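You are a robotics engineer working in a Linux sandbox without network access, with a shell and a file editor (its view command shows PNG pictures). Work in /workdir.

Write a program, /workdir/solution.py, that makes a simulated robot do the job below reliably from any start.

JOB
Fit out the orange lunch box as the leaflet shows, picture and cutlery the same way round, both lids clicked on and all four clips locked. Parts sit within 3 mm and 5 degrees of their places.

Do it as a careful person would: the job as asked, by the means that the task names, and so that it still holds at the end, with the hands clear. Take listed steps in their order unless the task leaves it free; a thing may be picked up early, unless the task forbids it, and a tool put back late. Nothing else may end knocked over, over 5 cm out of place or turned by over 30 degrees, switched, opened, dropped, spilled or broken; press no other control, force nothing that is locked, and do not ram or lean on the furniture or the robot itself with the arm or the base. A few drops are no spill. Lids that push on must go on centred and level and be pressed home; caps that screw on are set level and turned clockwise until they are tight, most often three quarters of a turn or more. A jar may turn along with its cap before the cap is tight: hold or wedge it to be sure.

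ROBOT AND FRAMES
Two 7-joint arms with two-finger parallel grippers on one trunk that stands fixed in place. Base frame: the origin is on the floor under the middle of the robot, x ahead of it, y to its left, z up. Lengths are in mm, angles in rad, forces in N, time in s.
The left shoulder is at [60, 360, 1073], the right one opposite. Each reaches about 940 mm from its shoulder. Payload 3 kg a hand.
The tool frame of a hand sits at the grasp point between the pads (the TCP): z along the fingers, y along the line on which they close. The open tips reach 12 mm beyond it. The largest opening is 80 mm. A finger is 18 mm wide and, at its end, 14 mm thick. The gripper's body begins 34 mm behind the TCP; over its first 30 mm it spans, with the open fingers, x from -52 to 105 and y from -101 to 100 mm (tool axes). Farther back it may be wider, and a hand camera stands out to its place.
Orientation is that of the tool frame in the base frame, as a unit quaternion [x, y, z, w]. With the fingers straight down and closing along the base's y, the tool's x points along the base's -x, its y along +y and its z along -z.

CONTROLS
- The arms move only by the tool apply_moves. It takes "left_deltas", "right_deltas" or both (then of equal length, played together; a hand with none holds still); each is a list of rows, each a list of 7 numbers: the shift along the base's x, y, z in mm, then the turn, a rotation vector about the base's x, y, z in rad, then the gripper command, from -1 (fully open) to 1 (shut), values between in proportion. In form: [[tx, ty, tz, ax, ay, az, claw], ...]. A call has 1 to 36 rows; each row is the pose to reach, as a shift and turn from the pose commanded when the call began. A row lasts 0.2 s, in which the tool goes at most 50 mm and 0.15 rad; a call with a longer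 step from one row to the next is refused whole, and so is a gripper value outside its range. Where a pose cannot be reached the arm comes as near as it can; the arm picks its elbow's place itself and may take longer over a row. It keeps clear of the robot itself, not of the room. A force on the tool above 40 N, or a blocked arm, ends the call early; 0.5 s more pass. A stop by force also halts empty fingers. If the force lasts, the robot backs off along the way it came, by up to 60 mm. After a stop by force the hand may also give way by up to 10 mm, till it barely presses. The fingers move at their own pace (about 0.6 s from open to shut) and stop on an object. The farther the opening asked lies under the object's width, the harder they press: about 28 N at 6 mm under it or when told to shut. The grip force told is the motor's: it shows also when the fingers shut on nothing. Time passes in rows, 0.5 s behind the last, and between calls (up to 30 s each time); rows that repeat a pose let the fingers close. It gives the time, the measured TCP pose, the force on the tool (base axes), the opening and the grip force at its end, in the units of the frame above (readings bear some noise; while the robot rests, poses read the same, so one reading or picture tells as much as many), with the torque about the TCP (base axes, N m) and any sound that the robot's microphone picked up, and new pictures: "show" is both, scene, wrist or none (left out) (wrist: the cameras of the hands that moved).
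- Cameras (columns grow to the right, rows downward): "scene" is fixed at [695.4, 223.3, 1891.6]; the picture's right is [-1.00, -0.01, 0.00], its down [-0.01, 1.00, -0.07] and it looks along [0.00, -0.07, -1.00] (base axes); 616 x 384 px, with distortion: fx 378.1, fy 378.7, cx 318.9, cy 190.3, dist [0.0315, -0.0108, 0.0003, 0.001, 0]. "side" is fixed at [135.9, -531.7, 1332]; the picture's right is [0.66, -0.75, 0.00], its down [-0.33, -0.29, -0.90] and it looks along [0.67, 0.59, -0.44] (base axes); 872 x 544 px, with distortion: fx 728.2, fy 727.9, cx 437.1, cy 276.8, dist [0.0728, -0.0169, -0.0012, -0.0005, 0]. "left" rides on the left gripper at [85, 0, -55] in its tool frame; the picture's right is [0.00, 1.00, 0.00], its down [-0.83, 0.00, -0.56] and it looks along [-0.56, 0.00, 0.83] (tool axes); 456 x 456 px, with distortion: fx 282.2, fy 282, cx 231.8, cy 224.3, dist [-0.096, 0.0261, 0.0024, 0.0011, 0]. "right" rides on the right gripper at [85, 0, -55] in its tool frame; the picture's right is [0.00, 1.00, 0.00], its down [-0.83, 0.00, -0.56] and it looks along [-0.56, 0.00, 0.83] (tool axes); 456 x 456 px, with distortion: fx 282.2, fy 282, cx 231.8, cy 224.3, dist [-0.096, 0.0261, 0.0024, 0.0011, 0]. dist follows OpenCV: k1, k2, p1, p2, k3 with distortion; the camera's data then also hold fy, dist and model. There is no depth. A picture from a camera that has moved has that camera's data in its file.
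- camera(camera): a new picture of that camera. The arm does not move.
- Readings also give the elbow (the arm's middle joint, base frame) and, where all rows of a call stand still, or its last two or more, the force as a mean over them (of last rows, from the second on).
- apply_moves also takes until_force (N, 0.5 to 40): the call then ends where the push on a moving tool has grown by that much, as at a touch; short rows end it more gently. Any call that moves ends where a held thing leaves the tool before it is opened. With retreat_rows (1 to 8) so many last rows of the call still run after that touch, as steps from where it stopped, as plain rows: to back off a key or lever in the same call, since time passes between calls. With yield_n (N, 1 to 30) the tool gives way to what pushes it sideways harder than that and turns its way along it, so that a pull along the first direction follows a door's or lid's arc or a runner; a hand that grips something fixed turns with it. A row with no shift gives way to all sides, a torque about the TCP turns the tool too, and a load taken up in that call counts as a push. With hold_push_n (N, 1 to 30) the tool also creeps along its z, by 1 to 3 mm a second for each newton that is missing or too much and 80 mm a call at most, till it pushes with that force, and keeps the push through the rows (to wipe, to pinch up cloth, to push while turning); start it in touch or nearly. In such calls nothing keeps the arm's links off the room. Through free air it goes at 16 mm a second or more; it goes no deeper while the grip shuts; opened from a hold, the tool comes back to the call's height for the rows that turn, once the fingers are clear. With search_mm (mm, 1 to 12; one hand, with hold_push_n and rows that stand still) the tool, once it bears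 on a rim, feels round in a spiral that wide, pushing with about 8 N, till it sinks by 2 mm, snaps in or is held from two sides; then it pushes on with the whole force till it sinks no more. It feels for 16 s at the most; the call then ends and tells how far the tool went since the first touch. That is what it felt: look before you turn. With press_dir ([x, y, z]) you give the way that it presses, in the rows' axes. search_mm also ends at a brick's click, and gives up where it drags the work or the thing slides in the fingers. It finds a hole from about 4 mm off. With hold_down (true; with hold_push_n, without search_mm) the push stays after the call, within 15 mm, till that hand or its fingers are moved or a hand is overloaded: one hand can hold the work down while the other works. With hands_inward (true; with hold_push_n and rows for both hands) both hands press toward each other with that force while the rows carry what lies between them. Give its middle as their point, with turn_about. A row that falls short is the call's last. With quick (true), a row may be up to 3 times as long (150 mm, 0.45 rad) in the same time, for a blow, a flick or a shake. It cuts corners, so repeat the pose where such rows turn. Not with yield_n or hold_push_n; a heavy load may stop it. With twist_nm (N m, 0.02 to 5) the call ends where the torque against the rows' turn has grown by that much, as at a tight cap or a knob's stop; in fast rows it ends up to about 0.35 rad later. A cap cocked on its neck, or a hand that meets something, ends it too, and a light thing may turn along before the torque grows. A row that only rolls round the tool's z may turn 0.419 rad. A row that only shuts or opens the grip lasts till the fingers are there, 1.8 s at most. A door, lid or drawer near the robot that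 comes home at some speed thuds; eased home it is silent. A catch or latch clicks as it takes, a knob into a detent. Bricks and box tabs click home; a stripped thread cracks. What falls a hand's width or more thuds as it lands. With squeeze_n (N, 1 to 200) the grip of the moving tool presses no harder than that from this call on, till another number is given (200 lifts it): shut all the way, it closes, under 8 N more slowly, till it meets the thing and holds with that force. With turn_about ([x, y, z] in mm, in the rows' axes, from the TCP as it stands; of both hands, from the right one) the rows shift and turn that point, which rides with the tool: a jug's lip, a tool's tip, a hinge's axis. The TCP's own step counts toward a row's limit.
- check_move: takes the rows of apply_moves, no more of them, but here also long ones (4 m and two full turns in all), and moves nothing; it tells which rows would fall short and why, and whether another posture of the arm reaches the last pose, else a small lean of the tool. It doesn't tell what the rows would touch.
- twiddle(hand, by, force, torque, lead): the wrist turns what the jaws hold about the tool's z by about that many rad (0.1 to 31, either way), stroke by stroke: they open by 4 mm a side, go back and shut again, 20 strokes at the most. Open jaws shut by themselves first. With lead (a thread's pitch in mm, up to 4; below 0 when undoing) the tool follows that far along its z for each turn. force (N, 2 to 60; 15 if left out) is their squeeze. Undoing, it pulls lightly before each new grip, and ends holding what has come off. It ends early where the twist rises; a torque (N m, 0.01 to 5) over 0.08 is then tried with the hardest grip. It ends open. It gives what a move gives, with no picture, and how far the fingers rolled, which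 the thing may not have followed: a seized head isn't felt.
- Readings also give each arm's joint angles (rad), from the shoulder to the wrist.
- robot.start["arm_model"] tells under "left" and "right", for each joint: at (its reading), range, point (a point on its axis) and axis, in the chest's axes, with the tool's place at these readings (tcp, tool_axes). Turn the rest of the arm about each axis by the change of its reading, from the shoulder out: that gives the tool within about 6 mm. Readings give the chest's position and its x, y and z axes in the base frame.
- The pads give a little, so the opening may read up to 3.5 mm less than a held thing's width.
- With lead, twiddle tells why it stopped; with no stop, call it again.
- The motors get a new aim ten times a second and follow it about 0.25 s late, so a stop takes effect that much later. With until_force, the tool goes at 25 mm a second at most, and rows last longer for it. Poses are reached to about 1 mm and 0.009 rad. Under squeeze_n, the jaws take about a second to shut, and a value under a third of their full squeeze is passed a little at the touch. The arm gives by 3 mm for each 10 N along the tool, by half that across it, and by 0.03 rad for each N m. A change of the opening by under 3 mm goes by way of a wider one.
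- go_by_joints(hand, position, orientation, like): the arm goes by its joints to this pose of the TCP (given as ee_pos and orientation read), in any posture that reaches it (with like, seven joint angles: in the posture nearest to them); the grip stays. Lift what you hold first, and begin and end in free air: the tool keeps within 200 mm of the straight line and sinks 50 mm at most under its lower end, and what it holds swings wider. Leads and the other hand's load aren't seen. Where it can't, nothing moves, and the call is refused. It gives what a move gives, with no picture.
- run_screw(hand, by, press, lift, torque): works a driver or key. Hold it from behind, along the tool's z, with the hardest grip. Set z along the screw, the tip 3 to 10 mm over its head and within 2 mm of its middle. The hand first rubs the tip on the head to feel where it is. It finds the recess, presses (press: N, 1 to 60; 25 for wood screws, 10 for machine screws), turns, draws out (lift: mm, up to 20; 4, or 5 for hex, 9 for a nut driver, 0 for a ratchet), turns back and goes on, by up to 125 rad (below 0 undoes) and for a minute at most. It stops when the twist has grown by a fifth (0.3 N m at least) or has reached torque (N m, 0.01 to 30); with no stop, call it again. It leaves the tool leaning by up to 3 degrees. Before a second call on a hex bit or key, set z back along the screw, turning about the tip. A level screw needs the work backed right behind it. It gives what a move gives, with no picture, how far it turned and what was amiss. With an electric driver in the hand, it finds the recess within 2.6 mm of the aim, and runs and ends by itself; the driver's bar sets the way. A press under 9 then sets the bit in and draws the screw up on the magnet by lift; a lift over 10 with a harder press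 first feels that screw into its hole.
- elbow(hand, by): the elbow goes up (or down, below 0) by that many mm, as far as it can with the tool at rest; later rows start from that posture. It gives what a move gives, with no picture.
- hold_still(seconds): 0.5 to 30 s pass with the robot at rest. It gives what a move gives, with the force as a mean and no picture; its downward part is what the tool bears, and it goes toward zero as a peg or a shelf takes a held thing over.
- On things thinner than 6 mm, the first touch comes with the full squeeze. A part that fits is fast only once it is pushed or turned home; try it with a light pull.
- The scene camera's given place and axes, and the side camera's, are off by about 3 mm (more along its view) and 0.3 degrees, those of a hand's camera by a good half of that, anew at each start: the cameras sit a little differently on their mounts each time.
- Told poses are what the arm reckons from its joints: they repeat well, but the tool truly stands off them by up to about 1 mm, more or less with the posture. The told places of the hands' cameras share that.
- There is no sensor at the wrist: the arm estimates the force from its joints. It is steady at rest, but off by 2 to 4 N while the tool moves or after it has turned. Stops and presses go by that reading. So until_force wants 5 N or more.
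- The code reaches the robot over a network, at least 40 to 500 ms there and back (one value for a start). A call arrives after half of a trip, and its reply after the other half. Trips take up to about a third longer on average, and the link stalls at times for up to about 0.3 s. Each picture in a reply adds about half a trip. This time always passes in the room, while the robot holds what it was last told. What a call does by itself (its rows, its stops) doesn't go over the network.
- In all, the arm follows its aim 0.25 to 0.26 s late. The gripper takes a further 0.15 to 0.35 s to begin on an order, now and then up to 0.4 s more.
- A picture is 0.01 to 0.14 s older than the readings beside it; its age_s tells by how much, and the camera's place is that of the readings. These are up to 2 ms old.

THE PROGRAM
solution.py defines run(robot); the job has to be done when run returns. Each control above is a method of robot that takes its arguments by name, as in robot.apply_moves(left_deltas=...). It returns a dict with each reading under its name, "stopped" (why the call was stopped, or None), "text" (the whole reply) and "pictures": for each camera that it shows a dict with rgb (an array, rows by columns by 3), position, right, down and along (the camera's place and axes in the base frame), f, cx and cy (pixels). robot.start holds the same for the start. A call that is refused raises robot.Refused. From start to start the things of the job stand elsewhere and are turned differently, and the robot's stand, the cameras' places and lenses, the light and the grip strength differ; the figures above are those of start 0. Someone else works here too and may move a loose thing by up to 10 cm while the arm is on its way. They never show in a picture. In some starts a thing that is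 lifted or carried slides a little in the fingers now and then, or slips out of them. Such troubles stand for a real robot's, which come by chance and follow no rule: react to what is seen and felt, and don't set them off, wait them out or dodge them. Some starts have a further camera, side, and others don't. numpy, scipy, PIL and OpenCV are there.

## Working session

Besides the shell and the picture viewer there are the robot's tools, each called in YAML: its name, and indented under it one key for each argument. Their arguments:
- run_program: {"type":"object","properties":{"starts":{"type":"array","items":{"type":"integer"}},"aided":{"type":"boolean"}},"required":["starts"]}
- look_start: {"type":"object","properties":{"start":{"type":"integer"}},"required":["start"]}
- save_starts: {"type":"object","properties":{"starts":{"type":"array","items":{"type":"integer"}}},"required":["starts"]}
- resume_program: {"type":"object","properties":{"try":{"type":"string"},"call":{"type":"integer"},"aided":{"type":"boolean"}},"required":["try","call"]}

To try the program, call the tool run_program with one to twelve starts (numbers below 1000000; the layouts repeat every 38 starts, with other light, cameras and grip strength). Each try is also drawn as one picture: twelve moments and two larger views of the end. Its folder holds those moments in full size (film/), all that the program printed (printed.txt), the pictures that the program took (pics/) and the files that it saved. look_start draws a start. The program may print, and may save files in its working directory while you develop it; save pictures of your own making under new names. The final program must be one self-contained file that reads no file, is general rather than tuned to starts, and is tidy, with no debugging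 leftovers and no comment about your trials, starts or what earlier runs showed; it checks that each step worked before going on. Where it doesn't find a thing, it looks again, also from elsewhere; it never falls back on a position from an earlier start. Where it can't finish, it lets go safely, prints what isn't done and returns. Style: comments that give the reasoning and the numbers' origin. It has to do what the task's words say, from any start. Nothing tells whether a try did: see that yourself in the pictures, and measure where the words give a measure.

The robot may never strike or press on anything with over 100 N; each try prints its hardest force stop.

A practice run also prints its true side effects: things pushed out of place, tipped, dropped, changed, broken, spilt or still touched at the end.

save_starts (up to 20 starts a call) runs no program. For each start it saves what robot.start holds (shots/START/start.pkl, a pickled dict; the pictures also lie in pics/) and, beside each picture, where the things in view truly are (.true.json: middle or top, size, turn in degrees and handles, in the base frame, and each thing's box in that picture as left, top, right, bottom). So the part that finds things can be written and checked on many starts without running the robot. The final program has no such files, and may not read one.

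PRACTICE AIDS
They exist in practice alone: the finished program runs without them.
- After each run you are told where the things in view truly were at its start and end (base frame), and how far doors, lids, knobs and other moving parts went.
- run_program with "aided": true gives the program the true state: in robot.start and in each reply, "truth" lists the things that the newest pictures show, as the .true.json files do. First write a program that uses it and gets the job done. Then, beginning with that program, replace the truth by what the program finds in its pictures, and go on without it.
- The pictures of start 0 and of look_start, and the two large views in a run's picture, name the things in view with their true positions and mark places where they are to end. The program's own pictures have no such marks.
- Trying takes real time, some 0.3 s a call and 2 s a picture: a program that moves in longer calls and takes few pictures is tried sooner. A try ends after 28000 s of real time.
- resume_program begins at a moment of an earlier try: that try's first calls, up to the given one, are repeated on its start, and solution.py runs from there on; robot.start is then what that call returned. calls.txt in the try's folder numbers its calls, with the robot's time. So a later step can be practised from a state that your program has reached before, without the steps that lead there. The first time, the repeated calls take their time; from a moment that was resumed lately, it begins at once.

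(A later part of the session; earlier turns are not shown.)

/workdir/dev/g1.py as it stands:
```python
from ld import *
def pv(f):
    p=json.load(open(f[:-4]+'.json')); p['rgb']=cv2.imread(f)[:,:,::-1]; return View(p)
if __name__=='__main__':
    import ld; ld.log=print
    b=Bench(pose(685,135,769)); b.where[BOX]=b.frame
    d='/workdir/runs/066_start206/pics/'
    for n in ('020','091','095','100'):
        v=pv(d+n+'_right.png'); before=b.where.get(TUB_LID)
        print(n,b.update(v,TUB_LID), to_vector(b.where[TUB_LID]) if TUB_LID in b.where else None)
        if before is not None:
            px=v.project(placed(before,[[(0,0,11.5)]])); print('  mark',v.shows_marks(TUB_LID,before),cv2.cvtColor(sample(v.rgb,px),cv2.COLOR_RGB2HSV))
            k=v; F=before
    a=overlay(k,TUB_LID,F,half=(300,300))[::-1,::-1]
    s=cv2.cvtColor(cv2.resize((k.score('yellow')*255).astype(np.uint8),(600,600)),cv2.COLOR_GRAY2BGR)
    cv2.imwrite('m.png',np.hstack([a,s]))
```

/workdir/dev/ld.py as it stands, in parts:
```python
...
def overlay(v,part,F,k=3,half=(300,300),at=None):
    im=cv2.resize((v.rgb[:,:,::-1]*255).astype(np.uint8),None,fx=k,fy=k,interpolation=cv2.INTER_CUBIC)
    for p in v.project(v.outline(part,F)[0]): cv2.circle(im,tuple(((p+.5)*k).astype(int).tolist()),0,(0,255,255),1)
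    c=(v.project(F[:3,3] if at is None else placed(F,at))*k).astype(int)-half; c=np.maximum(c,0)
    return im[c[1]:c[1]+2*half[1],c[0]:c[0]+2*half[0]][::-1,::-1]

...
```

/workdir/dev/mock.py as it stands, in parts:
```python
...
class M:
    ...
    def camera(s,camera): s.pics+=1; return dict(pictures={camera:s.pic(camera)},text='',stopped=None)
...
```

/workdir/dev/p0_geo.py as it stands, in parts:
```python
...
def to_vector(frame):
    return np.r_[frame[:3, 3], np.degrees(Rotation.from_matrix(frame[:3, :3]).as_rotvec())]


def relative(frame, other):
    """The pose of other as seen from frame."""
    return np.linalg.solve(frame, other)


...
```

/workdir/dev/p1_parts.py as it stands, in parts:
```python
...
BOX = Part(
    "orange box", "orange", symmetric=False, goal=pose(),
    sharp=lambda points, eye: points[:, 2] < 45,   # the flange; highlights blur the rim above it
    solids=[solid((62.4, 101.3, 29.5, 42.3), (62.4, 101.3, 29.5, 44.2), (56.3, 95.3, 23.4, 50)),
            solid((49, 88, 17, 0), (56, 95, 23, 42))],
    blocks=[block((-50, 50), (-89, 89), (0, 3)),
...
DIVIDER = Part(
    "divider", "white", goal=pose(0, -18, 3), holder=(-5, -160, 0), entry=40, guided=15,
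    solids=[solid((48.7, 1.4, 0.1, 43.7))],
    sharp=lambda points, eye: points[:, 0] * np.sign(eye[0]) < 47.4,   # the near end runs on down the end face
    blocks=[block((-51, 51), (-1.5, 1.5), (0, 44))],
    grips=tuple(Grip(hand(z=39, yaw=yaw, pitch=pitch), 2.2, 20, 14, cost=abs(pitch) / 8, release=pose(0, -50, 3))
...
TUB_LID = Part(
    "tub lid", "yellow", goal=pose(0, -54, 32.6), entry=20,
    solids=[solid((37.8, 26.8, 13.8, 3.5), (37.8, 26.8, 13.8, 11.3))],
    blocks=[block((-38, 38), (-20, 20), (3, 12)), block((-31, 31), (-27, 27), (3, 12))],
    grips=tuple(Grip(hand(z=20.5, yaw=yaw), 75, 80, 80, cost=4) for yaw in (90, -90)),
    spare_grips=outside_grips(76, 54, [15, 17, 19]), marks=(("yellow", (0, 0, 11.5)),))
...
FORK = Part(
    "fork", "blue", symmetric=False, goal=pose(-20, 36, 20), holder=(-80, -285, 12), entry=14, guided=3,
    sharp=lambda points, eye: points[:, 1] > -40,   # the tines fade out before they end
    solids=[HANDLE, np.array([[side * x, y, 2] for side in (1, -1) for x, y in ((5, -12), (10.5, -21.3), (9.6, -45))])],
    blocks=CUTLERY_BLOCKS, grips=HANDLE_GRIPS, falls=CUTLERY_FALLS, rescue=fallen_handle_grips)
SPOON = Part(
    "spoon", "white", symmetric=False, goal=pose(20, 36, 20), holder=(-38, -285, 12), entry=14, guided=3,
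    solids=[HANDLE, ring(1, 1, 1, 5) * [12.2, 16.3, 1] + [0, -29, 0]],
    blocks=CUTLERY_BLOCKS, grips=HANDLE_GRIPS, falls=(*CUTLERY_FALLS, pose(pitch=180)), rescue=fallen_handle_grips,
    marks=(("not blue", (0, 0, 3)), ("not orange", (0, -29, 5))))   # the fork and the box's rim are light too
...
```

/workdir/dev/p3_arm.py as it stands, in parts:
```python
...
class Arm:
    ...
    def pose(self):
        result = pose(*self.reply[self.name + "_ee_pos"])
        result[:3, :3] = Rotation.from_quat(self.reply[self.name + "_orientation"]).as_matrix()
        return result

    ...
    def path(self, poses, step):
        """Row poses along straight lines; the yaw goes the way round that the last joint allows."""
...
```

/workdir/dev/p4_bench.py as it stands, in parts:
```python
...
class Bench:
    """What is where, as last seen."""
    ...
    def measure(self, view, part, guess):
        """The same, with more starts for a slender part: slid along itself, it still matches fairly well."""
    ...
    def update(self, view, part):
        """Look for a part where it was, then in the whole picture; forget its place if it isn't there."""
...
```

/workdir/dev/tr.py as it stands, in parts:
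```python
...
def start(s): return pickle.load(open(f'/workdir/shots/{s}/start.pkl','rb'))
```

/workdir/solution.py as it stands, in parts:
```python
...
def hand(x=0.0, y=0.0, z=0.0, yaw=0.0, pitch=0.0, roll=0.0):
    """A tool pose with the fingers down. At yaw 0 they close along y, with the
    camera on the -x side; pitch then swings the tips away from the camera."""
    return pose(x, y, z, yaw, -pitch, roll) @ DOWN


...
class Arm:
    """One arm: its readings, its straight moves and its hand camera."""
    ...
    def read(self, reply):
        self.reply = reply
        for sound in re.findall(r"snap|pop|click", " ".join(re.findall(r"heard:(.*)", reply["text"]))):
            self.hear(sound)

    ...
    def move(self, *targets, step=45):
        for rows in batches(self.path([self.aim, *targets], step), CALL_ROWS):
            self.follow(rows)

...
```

View /tmp/sheet.png

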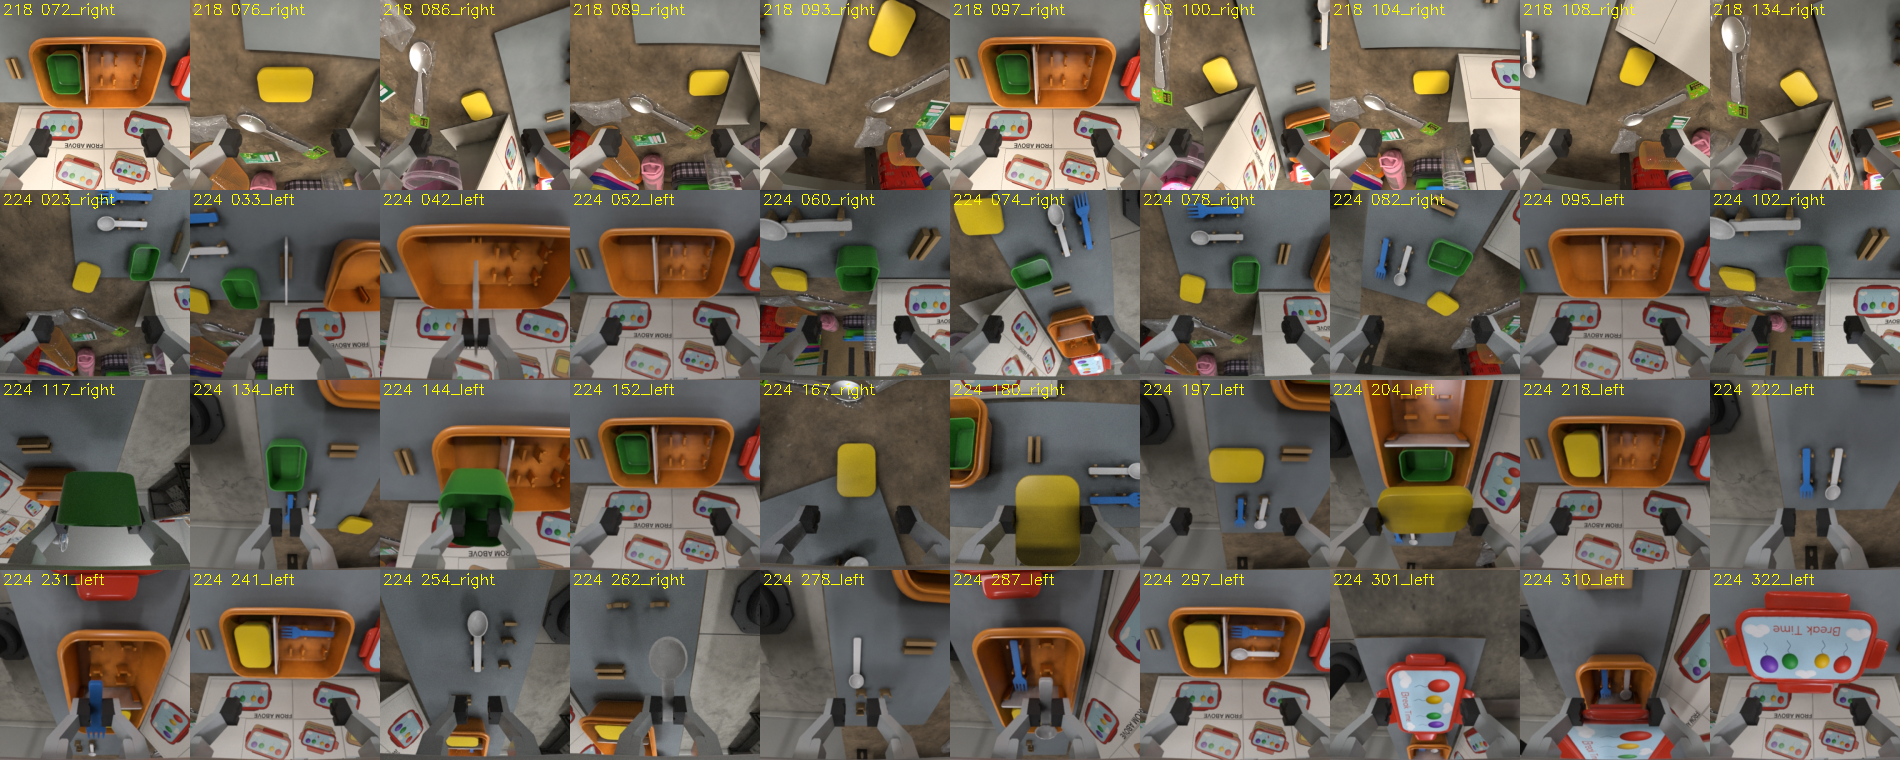

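```bash
cd /workdir/dev && cat > g2.py <<'E'
from g1 import *
import sys
XY={214:(635,185),215:(685,135),216:(735,185),217:(685,135),218:(685,85),219:(635,135),220:(685,85),221:(685,185),222:(685,135),223:(785,235),224:(785,185),225:(785,235)}
for s,(X,Y) in XY.items():
    fs=[f for f in sorted(glob.glob(f'/workdir/runs/068_start{s}/pics/*.png')) if not os.path.basename(f).startswith('000')]
    for f in fs[-8::-1]:
        v=pv(f); b=Bench(pose(X,Y,769)); b.where[BOX]=b.frame
        if not b.update(v,BOX): continue
        for p in (DIVIDER,TUB_LID,FORK,SPOON): b.where[p]=b.where[BOX]@p.goal
        out=[]
        for p in (DIVIDER,TUB_LID,FORK,SPOON):
            F,m=b.measure(v,p,b.where[p]); e=to_vector(relative(b.where[BOX]@p.goal,F))
            out.append('%s (%.1f %.1f) %.1f° m%.2f'%(p.name,e[0],e[1],e[5],m))
        print(s,os.path.basename(f),' | '.join(out))
        if s==215:
            im=overlay(v,TUB_LID,b.where[BOX]@TUB_LID.goal,k=4,half=(700,420),at=(0,54,0))[::-1,::-1]; cv2.imwrite('m.png',im)
        break
# start 215: all unrounded poses that agree with the reported lid, its two clips, and the tub
r=np.random.default_rng(0); n=2000000; U=lambda c,h=.5:c+r.uniform(-h,h,n)
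x,y,t=U(687),U(137),np.radians(U(1)); a,e=U(65.6,.3),U(104.7,.3)
ok=(abs(x-a*np.cos(t)-621)<.5)&(abs(y-a*np.sin(t)-136)<.5)&(abs(x-e*np.sin(t)-686)<.5)&(abs(y+e*np.cos(t)-241)<.5)
d=np.hypot(U(685)-(x+54*np.sin(t)),U(82)-(y-54*np.cos(t)))[ok]
print('215 tub vs lid frame: percentiles 1/50/99',np.percentile(d,[1,50,99]),'share over 3 mm',(d>3).mean())
E
python3 g2.py
```

```text
214 185_left.png divider (1.3 -0.0) 0.3° m0.96 | tub lid (0.5 -1.3) 0.4° m0.96 | fork (1.2 1.1) 0.0° m0.98 | spoon (0.5 -0.0) -0.2° m0.99
215 210_left.png divider (-0.8 -0.1) -0.0° m0.99 | tub lid (-1.7 -0.4) 0.9° m0.89 | fork (-0.1 0.3) -0.4° m0.98 | spoon (-0.0 -0.5) 0.5° m0.99
216 219_left.png divider (3.0 -0.9) -0.0° m0.94 | tub lid (-1.1 1.0) 0.6° m0.93 | fork (2.1 1.6) 0.2° m0.94 | spoon (2.1 -0.8) 0.0° m0.88
217 246_left.png divider (1.6 -0.1) 0.1° m0.92 | tub lid (-0.3 0.0) 0.3° m0.93 | fork (1.2 0.7) -0.0° m0.98 | spoon (0.8 -0.3) -0.3° m0.96
218 312_left.png divider (3.9 -0.4) -0.1° m0.98 | tub lid (0.1 -0.7) 0.4° m0.94 | fork (1.9 2.5) 0.0° m0.98 | spoon (2.1 0.6) -0.3° m0.97
219 168_left.png divider (1.2 -0.0) 0.1° m0.95 | tub lid (-0.2 -0.2) 0.2° m0.91 | fork (0.2 1.7) -0.4° m0.98 | spoon (0.0 0.6) -0.1° m0.98
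220 197_left.png divider (0.5 -0.1) -0.2° m0.99 | tub lid (-1.3 -0.4) 0.2° m0.88 | fork (0.4 0.7) -0.4° m0.97 | spoon (0.0 0.8) 0.6° m0.99
221 233_left.png divider (0.2 0.1) -0.5° m0.97 | tub lid (-1.1 0.4) 0.5° m0.88 | fork (0.8 -0.7) -0.2° m0.98 | spoon (0.2 0.4) 0.1° m0.98
222 251_left.png divider (0.6 0.3) 0.1° m0.95 | tub lid (1.2 0.2) 0.4° m0.96 | fork (0.5 -0.0) -0.5° m0.97 | spoon (1.0 0.4) 0.1° m0.96
223 306_left.png divider (1.8 -0.7) -0.1° m0.98 | tub lid (0.7 -0.6) 0.6° m0.89 | fork (2.4 3.1) -0.0° m0.97 | spoon (3.2 0.1) -0.2° m0.94
224 297_left.png divider (2.3 -0.3) -0.0° m0.92 | tub lid (0.5 0.2) 0.3° m0.84 | fork (0.6 0.5) -0.8° m0.97 | spoon (1.3 -0.5) -0.0° m0.93
225 256_left.png divider (0.7 0.5) 0.0° m0.97 | tub lid (1.9 0.6) 1.2° m0.96 | fork (-0.2 1.1) -0.2° m0.97 | spoon (-0.1 0.6) -0.1° m0.99
215 tub vs lid frame: percentiles 1/50/99 [1.81 2.65 3.52] share over 3 mm 0.19510844826101398
```

View /workdir/dev/m.png

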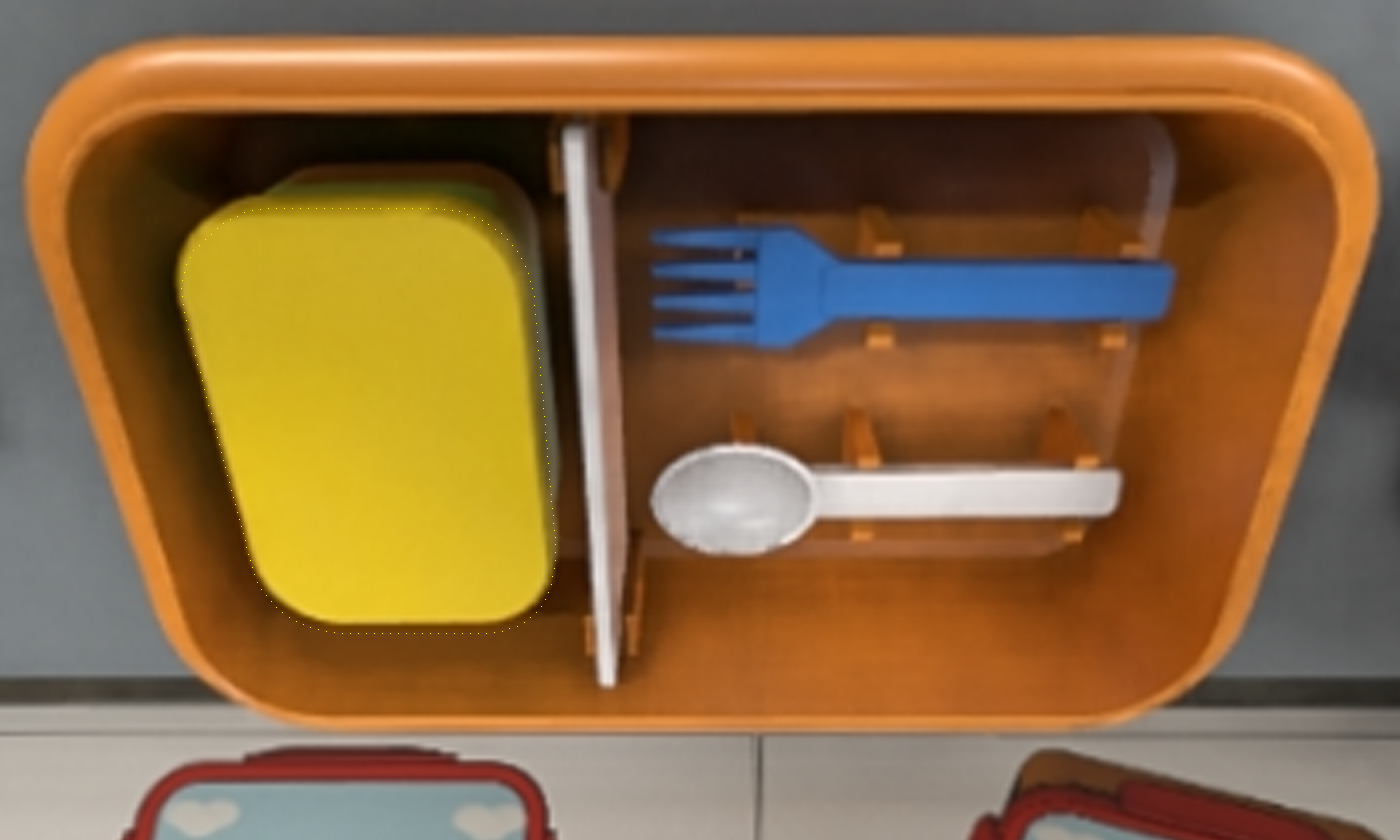

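```bash
cd /workdir && cp solution.py dev/bak/solution_final_068.py && tail -3 runs/068_start215/calls.txt && python3 - <<'E'
s=open('/workdir/solution.py').read()
s+='''

def run(robot):
    def show(r):
        T = r.get("truth") or []
        for t in (T["things"] if isinstance(T, dict) else T):
            if t["name"].startswith(("orange", "pickle", "balloon")):
                print({k: t[k] for k in ("name", "centre", "yaw") if k in t})
    arm = Arm(robot, "left", lambda sound: None)
    arm.move(hand(*arm.aim[:2, 3], 1050))
    arm.move(hand(640, 135, 1050))
    for name in ("left", "scene"):
        show(robot.camera(camera=name))
    if "side" in robot.start["pictures"] or True:
        try:
            show(robot.camera(camera="side"))
        except Exception as e:
            print(e)
'''
open('/workdir/solution.py','w').write(s)
E
```

```text
222 382.6 s apply_moves
223 383.9 s elbow
224 384.9 s elbow
```

resume_program:
  try: "068_start215"
  call: 224
  aided: true

```text
start 215: the program ran to its end; ended at 390 s after 5 calls; force stops 0; side effects: none; picture: runs/069_start215/film.png
truly, at the start (base frame, mm): lunch box divider middle [680.0, -25.0, 791.0], turned -90.0 degrees; pickle tub middle [804.0, -234.0, 776.0], turned 23.0 degrees; small spoon middle [647.0, -150.0, 784.0], turned -90.0 degrees; small fork middle [605.0, -150.0, 783.0], turned -90.0 degrees; pickle tub lid middle [717.0, -142.0, 775.0], turned 86.0 degrees; balloon lunch box lid middle [675.0, 385.0, 799.0], turned -90.0 degrees; purple lunch box left end clip middle [695.0, -480.0, 932.0], turned to -0.0 degrees (shut 0.0, open 110.0); orange lunch box right end clip middle [675.0, 272.0, 805.0], turned to 110.0 degrees (shut 0.0, open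 110.0); purple lunch box near side clip middle [636.0, -583.0, 932.0], turned to -0.0 degrees (shut 0.0, open 110.0); orange lunch box middle [685.0, 135.0, 794.0], turned -90.0 degrees; orange lunch box near side clip middle [600.0, 385.0, 805.0], turned to 110.0 degrees (shut 0.0, open 110.0); lunch box work board middle [665.0, 135.0, 779.0], turned -90.0 degrees; purple lunch box lid middle [700.0, -580.0, 941.0], turned -87.0 degrees; purple lunch box middle [700.0, -580.0, 915.0], turned -87.0 degrees; purple lunch box far side clip middle [764.0, -577.0, 932.0], turned to -0.0 degrees (shut 0.0, open 110.0); orange lunch box far side clip middle [750.0, 385.0, 805.0], turned to 110.0 degrees (shut 0.0, open 110.0)
truly, at the end (base frame, mm): balloon lunch box lid middle [687.0, 137.0, 820.0], turned -89.0 degrees; orange lunch box near side clip middle [621.0, 136.0, 811.0], turned to 0.5 degrees (shut 0.0, open 110.0); orange lunch box far side clip middle [752.0, 137.0, 811.0], turned to 0.3 degrees (shut 0.0, open 110.0); orange lunch box right end clip middle [688.0, 32.0, 812.0], turned to 0.3 degrees (shut 0.0, open 110.0); orange lunch box left end clip middle [686.0, 241.0, 812.0], turned to 0.2 degrees (shut 0.0, open 110.0); orange lunch box middle [687.0, 137.0, 794.0], turned -90.0 degrees; lunch box work board middle [666.0, 135.0, 779.0], turned -90.0 degrees; purple lunch box near side clip middle [636.0, -583.0, 932.0], turned to -0.0 degrees (shut 0.0, open 110.0); lunch box leaflet middle [879.0, 149.0, 893.0], turned -90.0 degrees; purple lunch box left end clip middle [695.0, -480.0, 932.0], turned to -0.0 degrees (shut 0.0, open 110.0); purple lunch box lid middle [700.0, -580.0, 941.0], turned -87.0 degrees; purple lunch box middle [700.0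, -580.0, 915.0], turned -87.0 degrees; purple lunch box right end clip middle [705.0, -680.0, 932.0], turned to -0.0 degrees (shut 0.0, open 110.0); purple lunch box far side clip middle [764.0, -577.0, 932.0], turned to -0.0 degrees (shut 0.0, open 110.0); pink lunch box right end clip middle [1017.0, 116.0, 870.0], turned to -0.0 degrees (shut 0.0, open 110.0)
truly, parts that move: purple lunch box left end clip turns from 0 (shut) to 110 (open) degrees: -0 at the start, -0 to -0 on the way, -0 at the end; orange lunch box right end clip turns from 0 (shut) to 110 (open) degrees: 110 at the start, 0.2 to 110 on the way, 0.3 at the end; purple lunch box near side clip turns from 0 (shut) to 110 (open) degrees: -0 at the start, -0 to -0 on the way, -0 at the end; orange lunch box near side clip turns from 0 (shut) to 110 (open) degrees: 110 at the start, 0.5 to 110 on the way, 0.5 at the end; purple lunch box far side clip turns from 0 (shut) to 110 (open) degrees: -0 at the start, -0 to -0 on the way, -0 at the end; orange lunch box far side clip turns from 0 (shut) to 110 (open) degrees: 110 at the start, 0.1 to 110 on the way, 0.3 at the end; pink lunch box right end clip turns from 0 (shut) to 110 (open) degrees: -0 at the start, -0 to -0 on the way, -0 at the end; purple lunch box right end clip turns from 0 (shut) to 110 (open) degrees: -0 at the start, -0 to -0 on the way, -0 at the end
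{'name': 'pickle tub', 'centre': [685.0, 82.0, 788.0], 'yaw': -89.0}
{'name': 'pickle tub lid', 'centre': [685.0, 82.0, 807.0], 'yaw': 91.0}
{'name': 'balloon lunch box lid', 'centre': [687.0, 137.0, 820.0], 'yaw': -89.0}
{'name': 'orange lunch box near side clip', 'centre': [621.0, 136.0, 811.0]}
{'name': 'orange lunch box far side clip', 'centre': [752.0, 137.0, 811.0]}
{'name': 'orange lunch box right end clip', 'centre': [688.0, 32.0, 812.0]}
{'name': 'orange lunch box left end clip', 'centre': [686.0, 241.0, 812.0]}
{'name': 'orange lunch box', 'centre': [687.0, 137.0, 794.0], 'yaw': -90.0}
{'name': 'pickle tub', 'centre': [685.0, 82.0, 788.0], 'yaw': -89.0}
{'name': 'pickle tub lid', 'centre': [685.0, 82.0, 807.0], 'yaw': 91.0}
{'name': 'balloon lunch box lid', 'centre': [687.0, 137.0, 820.0], 'yaw': -89.0}
{'name': 'orange lunch box near side clip', 'centre': [621.0, 136.0, 811.0]}
{'name': 'orange lunch box far side clip', 'centre': [752.0, 137.0, 811.0]}
{'name': 'orange lunch box right end clip', 'centre': [688.0, 32.0, 812.0]}
{'name': 'orange lunch box left end clip', 'centre': [686.0, 241.0, 812.0]}
{'name': 'orange lunch box', 'centre': [687.0, 137.0, 794.0], 'yaw': -90.0}
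{'name': 'pickle tub', 'centre': [685.0, 82.0, 788.0], 'yaw': -89.0}
{'name': 'pickle tub lid', 'centre': [685.0, 82.0, 807.0], 'yaw': 91.0}
{'name': 'balloon lunch box lid', 'centre': [687.0, 137.0, 820.0], 'yaw': -89.0}
{'name': 'orange lunch box near side clip', 'centre': [621.0, 136.0, 811.0]}
{'name': 'orange lunch box far side clip', 'centre': [752.0, 137.0, 811.0]}
{'name': 'orange lunch box right end clip', 'centre': [688.0, 32.0, 812.0]}
{'name': 'orange lunch box left end clip', 'centre': [686.0, 241.0, 812.0]}
{'name': 'orange lunch box', 'centre': [687.0, 137.0, 794.0], 'yaw': -90.0}
```

```bash
cd /workdir && cp dev/bak/solution_final_068.py solution.py && md5sum solution.py runs/068_start225/solution.py && tail -8 solution.py && python3 - <<'E'
import numpy as np
r=np.random.default_rng(0); n=6000000; U=lambda c,h=.5:c+r.uniform(-h,h,n)
x,y,t=U(687),U(137),np.radians(U(1)); a,e=U(65.6,.3),U(104.7,.3); c,s=np.cos(t),np.sin(t)
near=lambda v,w:abs(v-w)<.5
ok=near(x-a*c,621)&near(y-a*s,136)&near(x+a*c,752)&near(y+a*s,137)&near(x-e*s,686)&near(y+e*c,241)&near(x+e*s,688)&near(y-e*c,32)
bx,by,bt=x+U(0,.4),y+U(0,.4),t+np.radians(U(0,.3))   # the lid's play on the box
ok&=near(bx,687)&near(by,137)&near(np.degrees(bt),0)
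d=np.hypot(U(685)-(bx+54*np.sin(bt)),U(82)-(by-54*np.cos(bt)))[ok]
print(ok.sum(),np.percentile(d,[1,50,99]),(d>3).mean())
E
```

```text
6b3bc542f8711376216ee3b5cb99e8ef  solution.py
6b3bc542f8711376216ee3b5cb99e8ef  runs/068_start225/solution.py
        self.attempt(self.travel, self.arm.rest)


def run(robot):
    job = Job(robot)
    job.run()
    left = [getattr(step, "name", step) for step in job.to_do()]
    print("Not done: " + ", ".join(left) if left else "The lunch box is fitted out and locked.")
13063 [1.59823786 2.34738834 3.11920852] 0.030850493761004363
```

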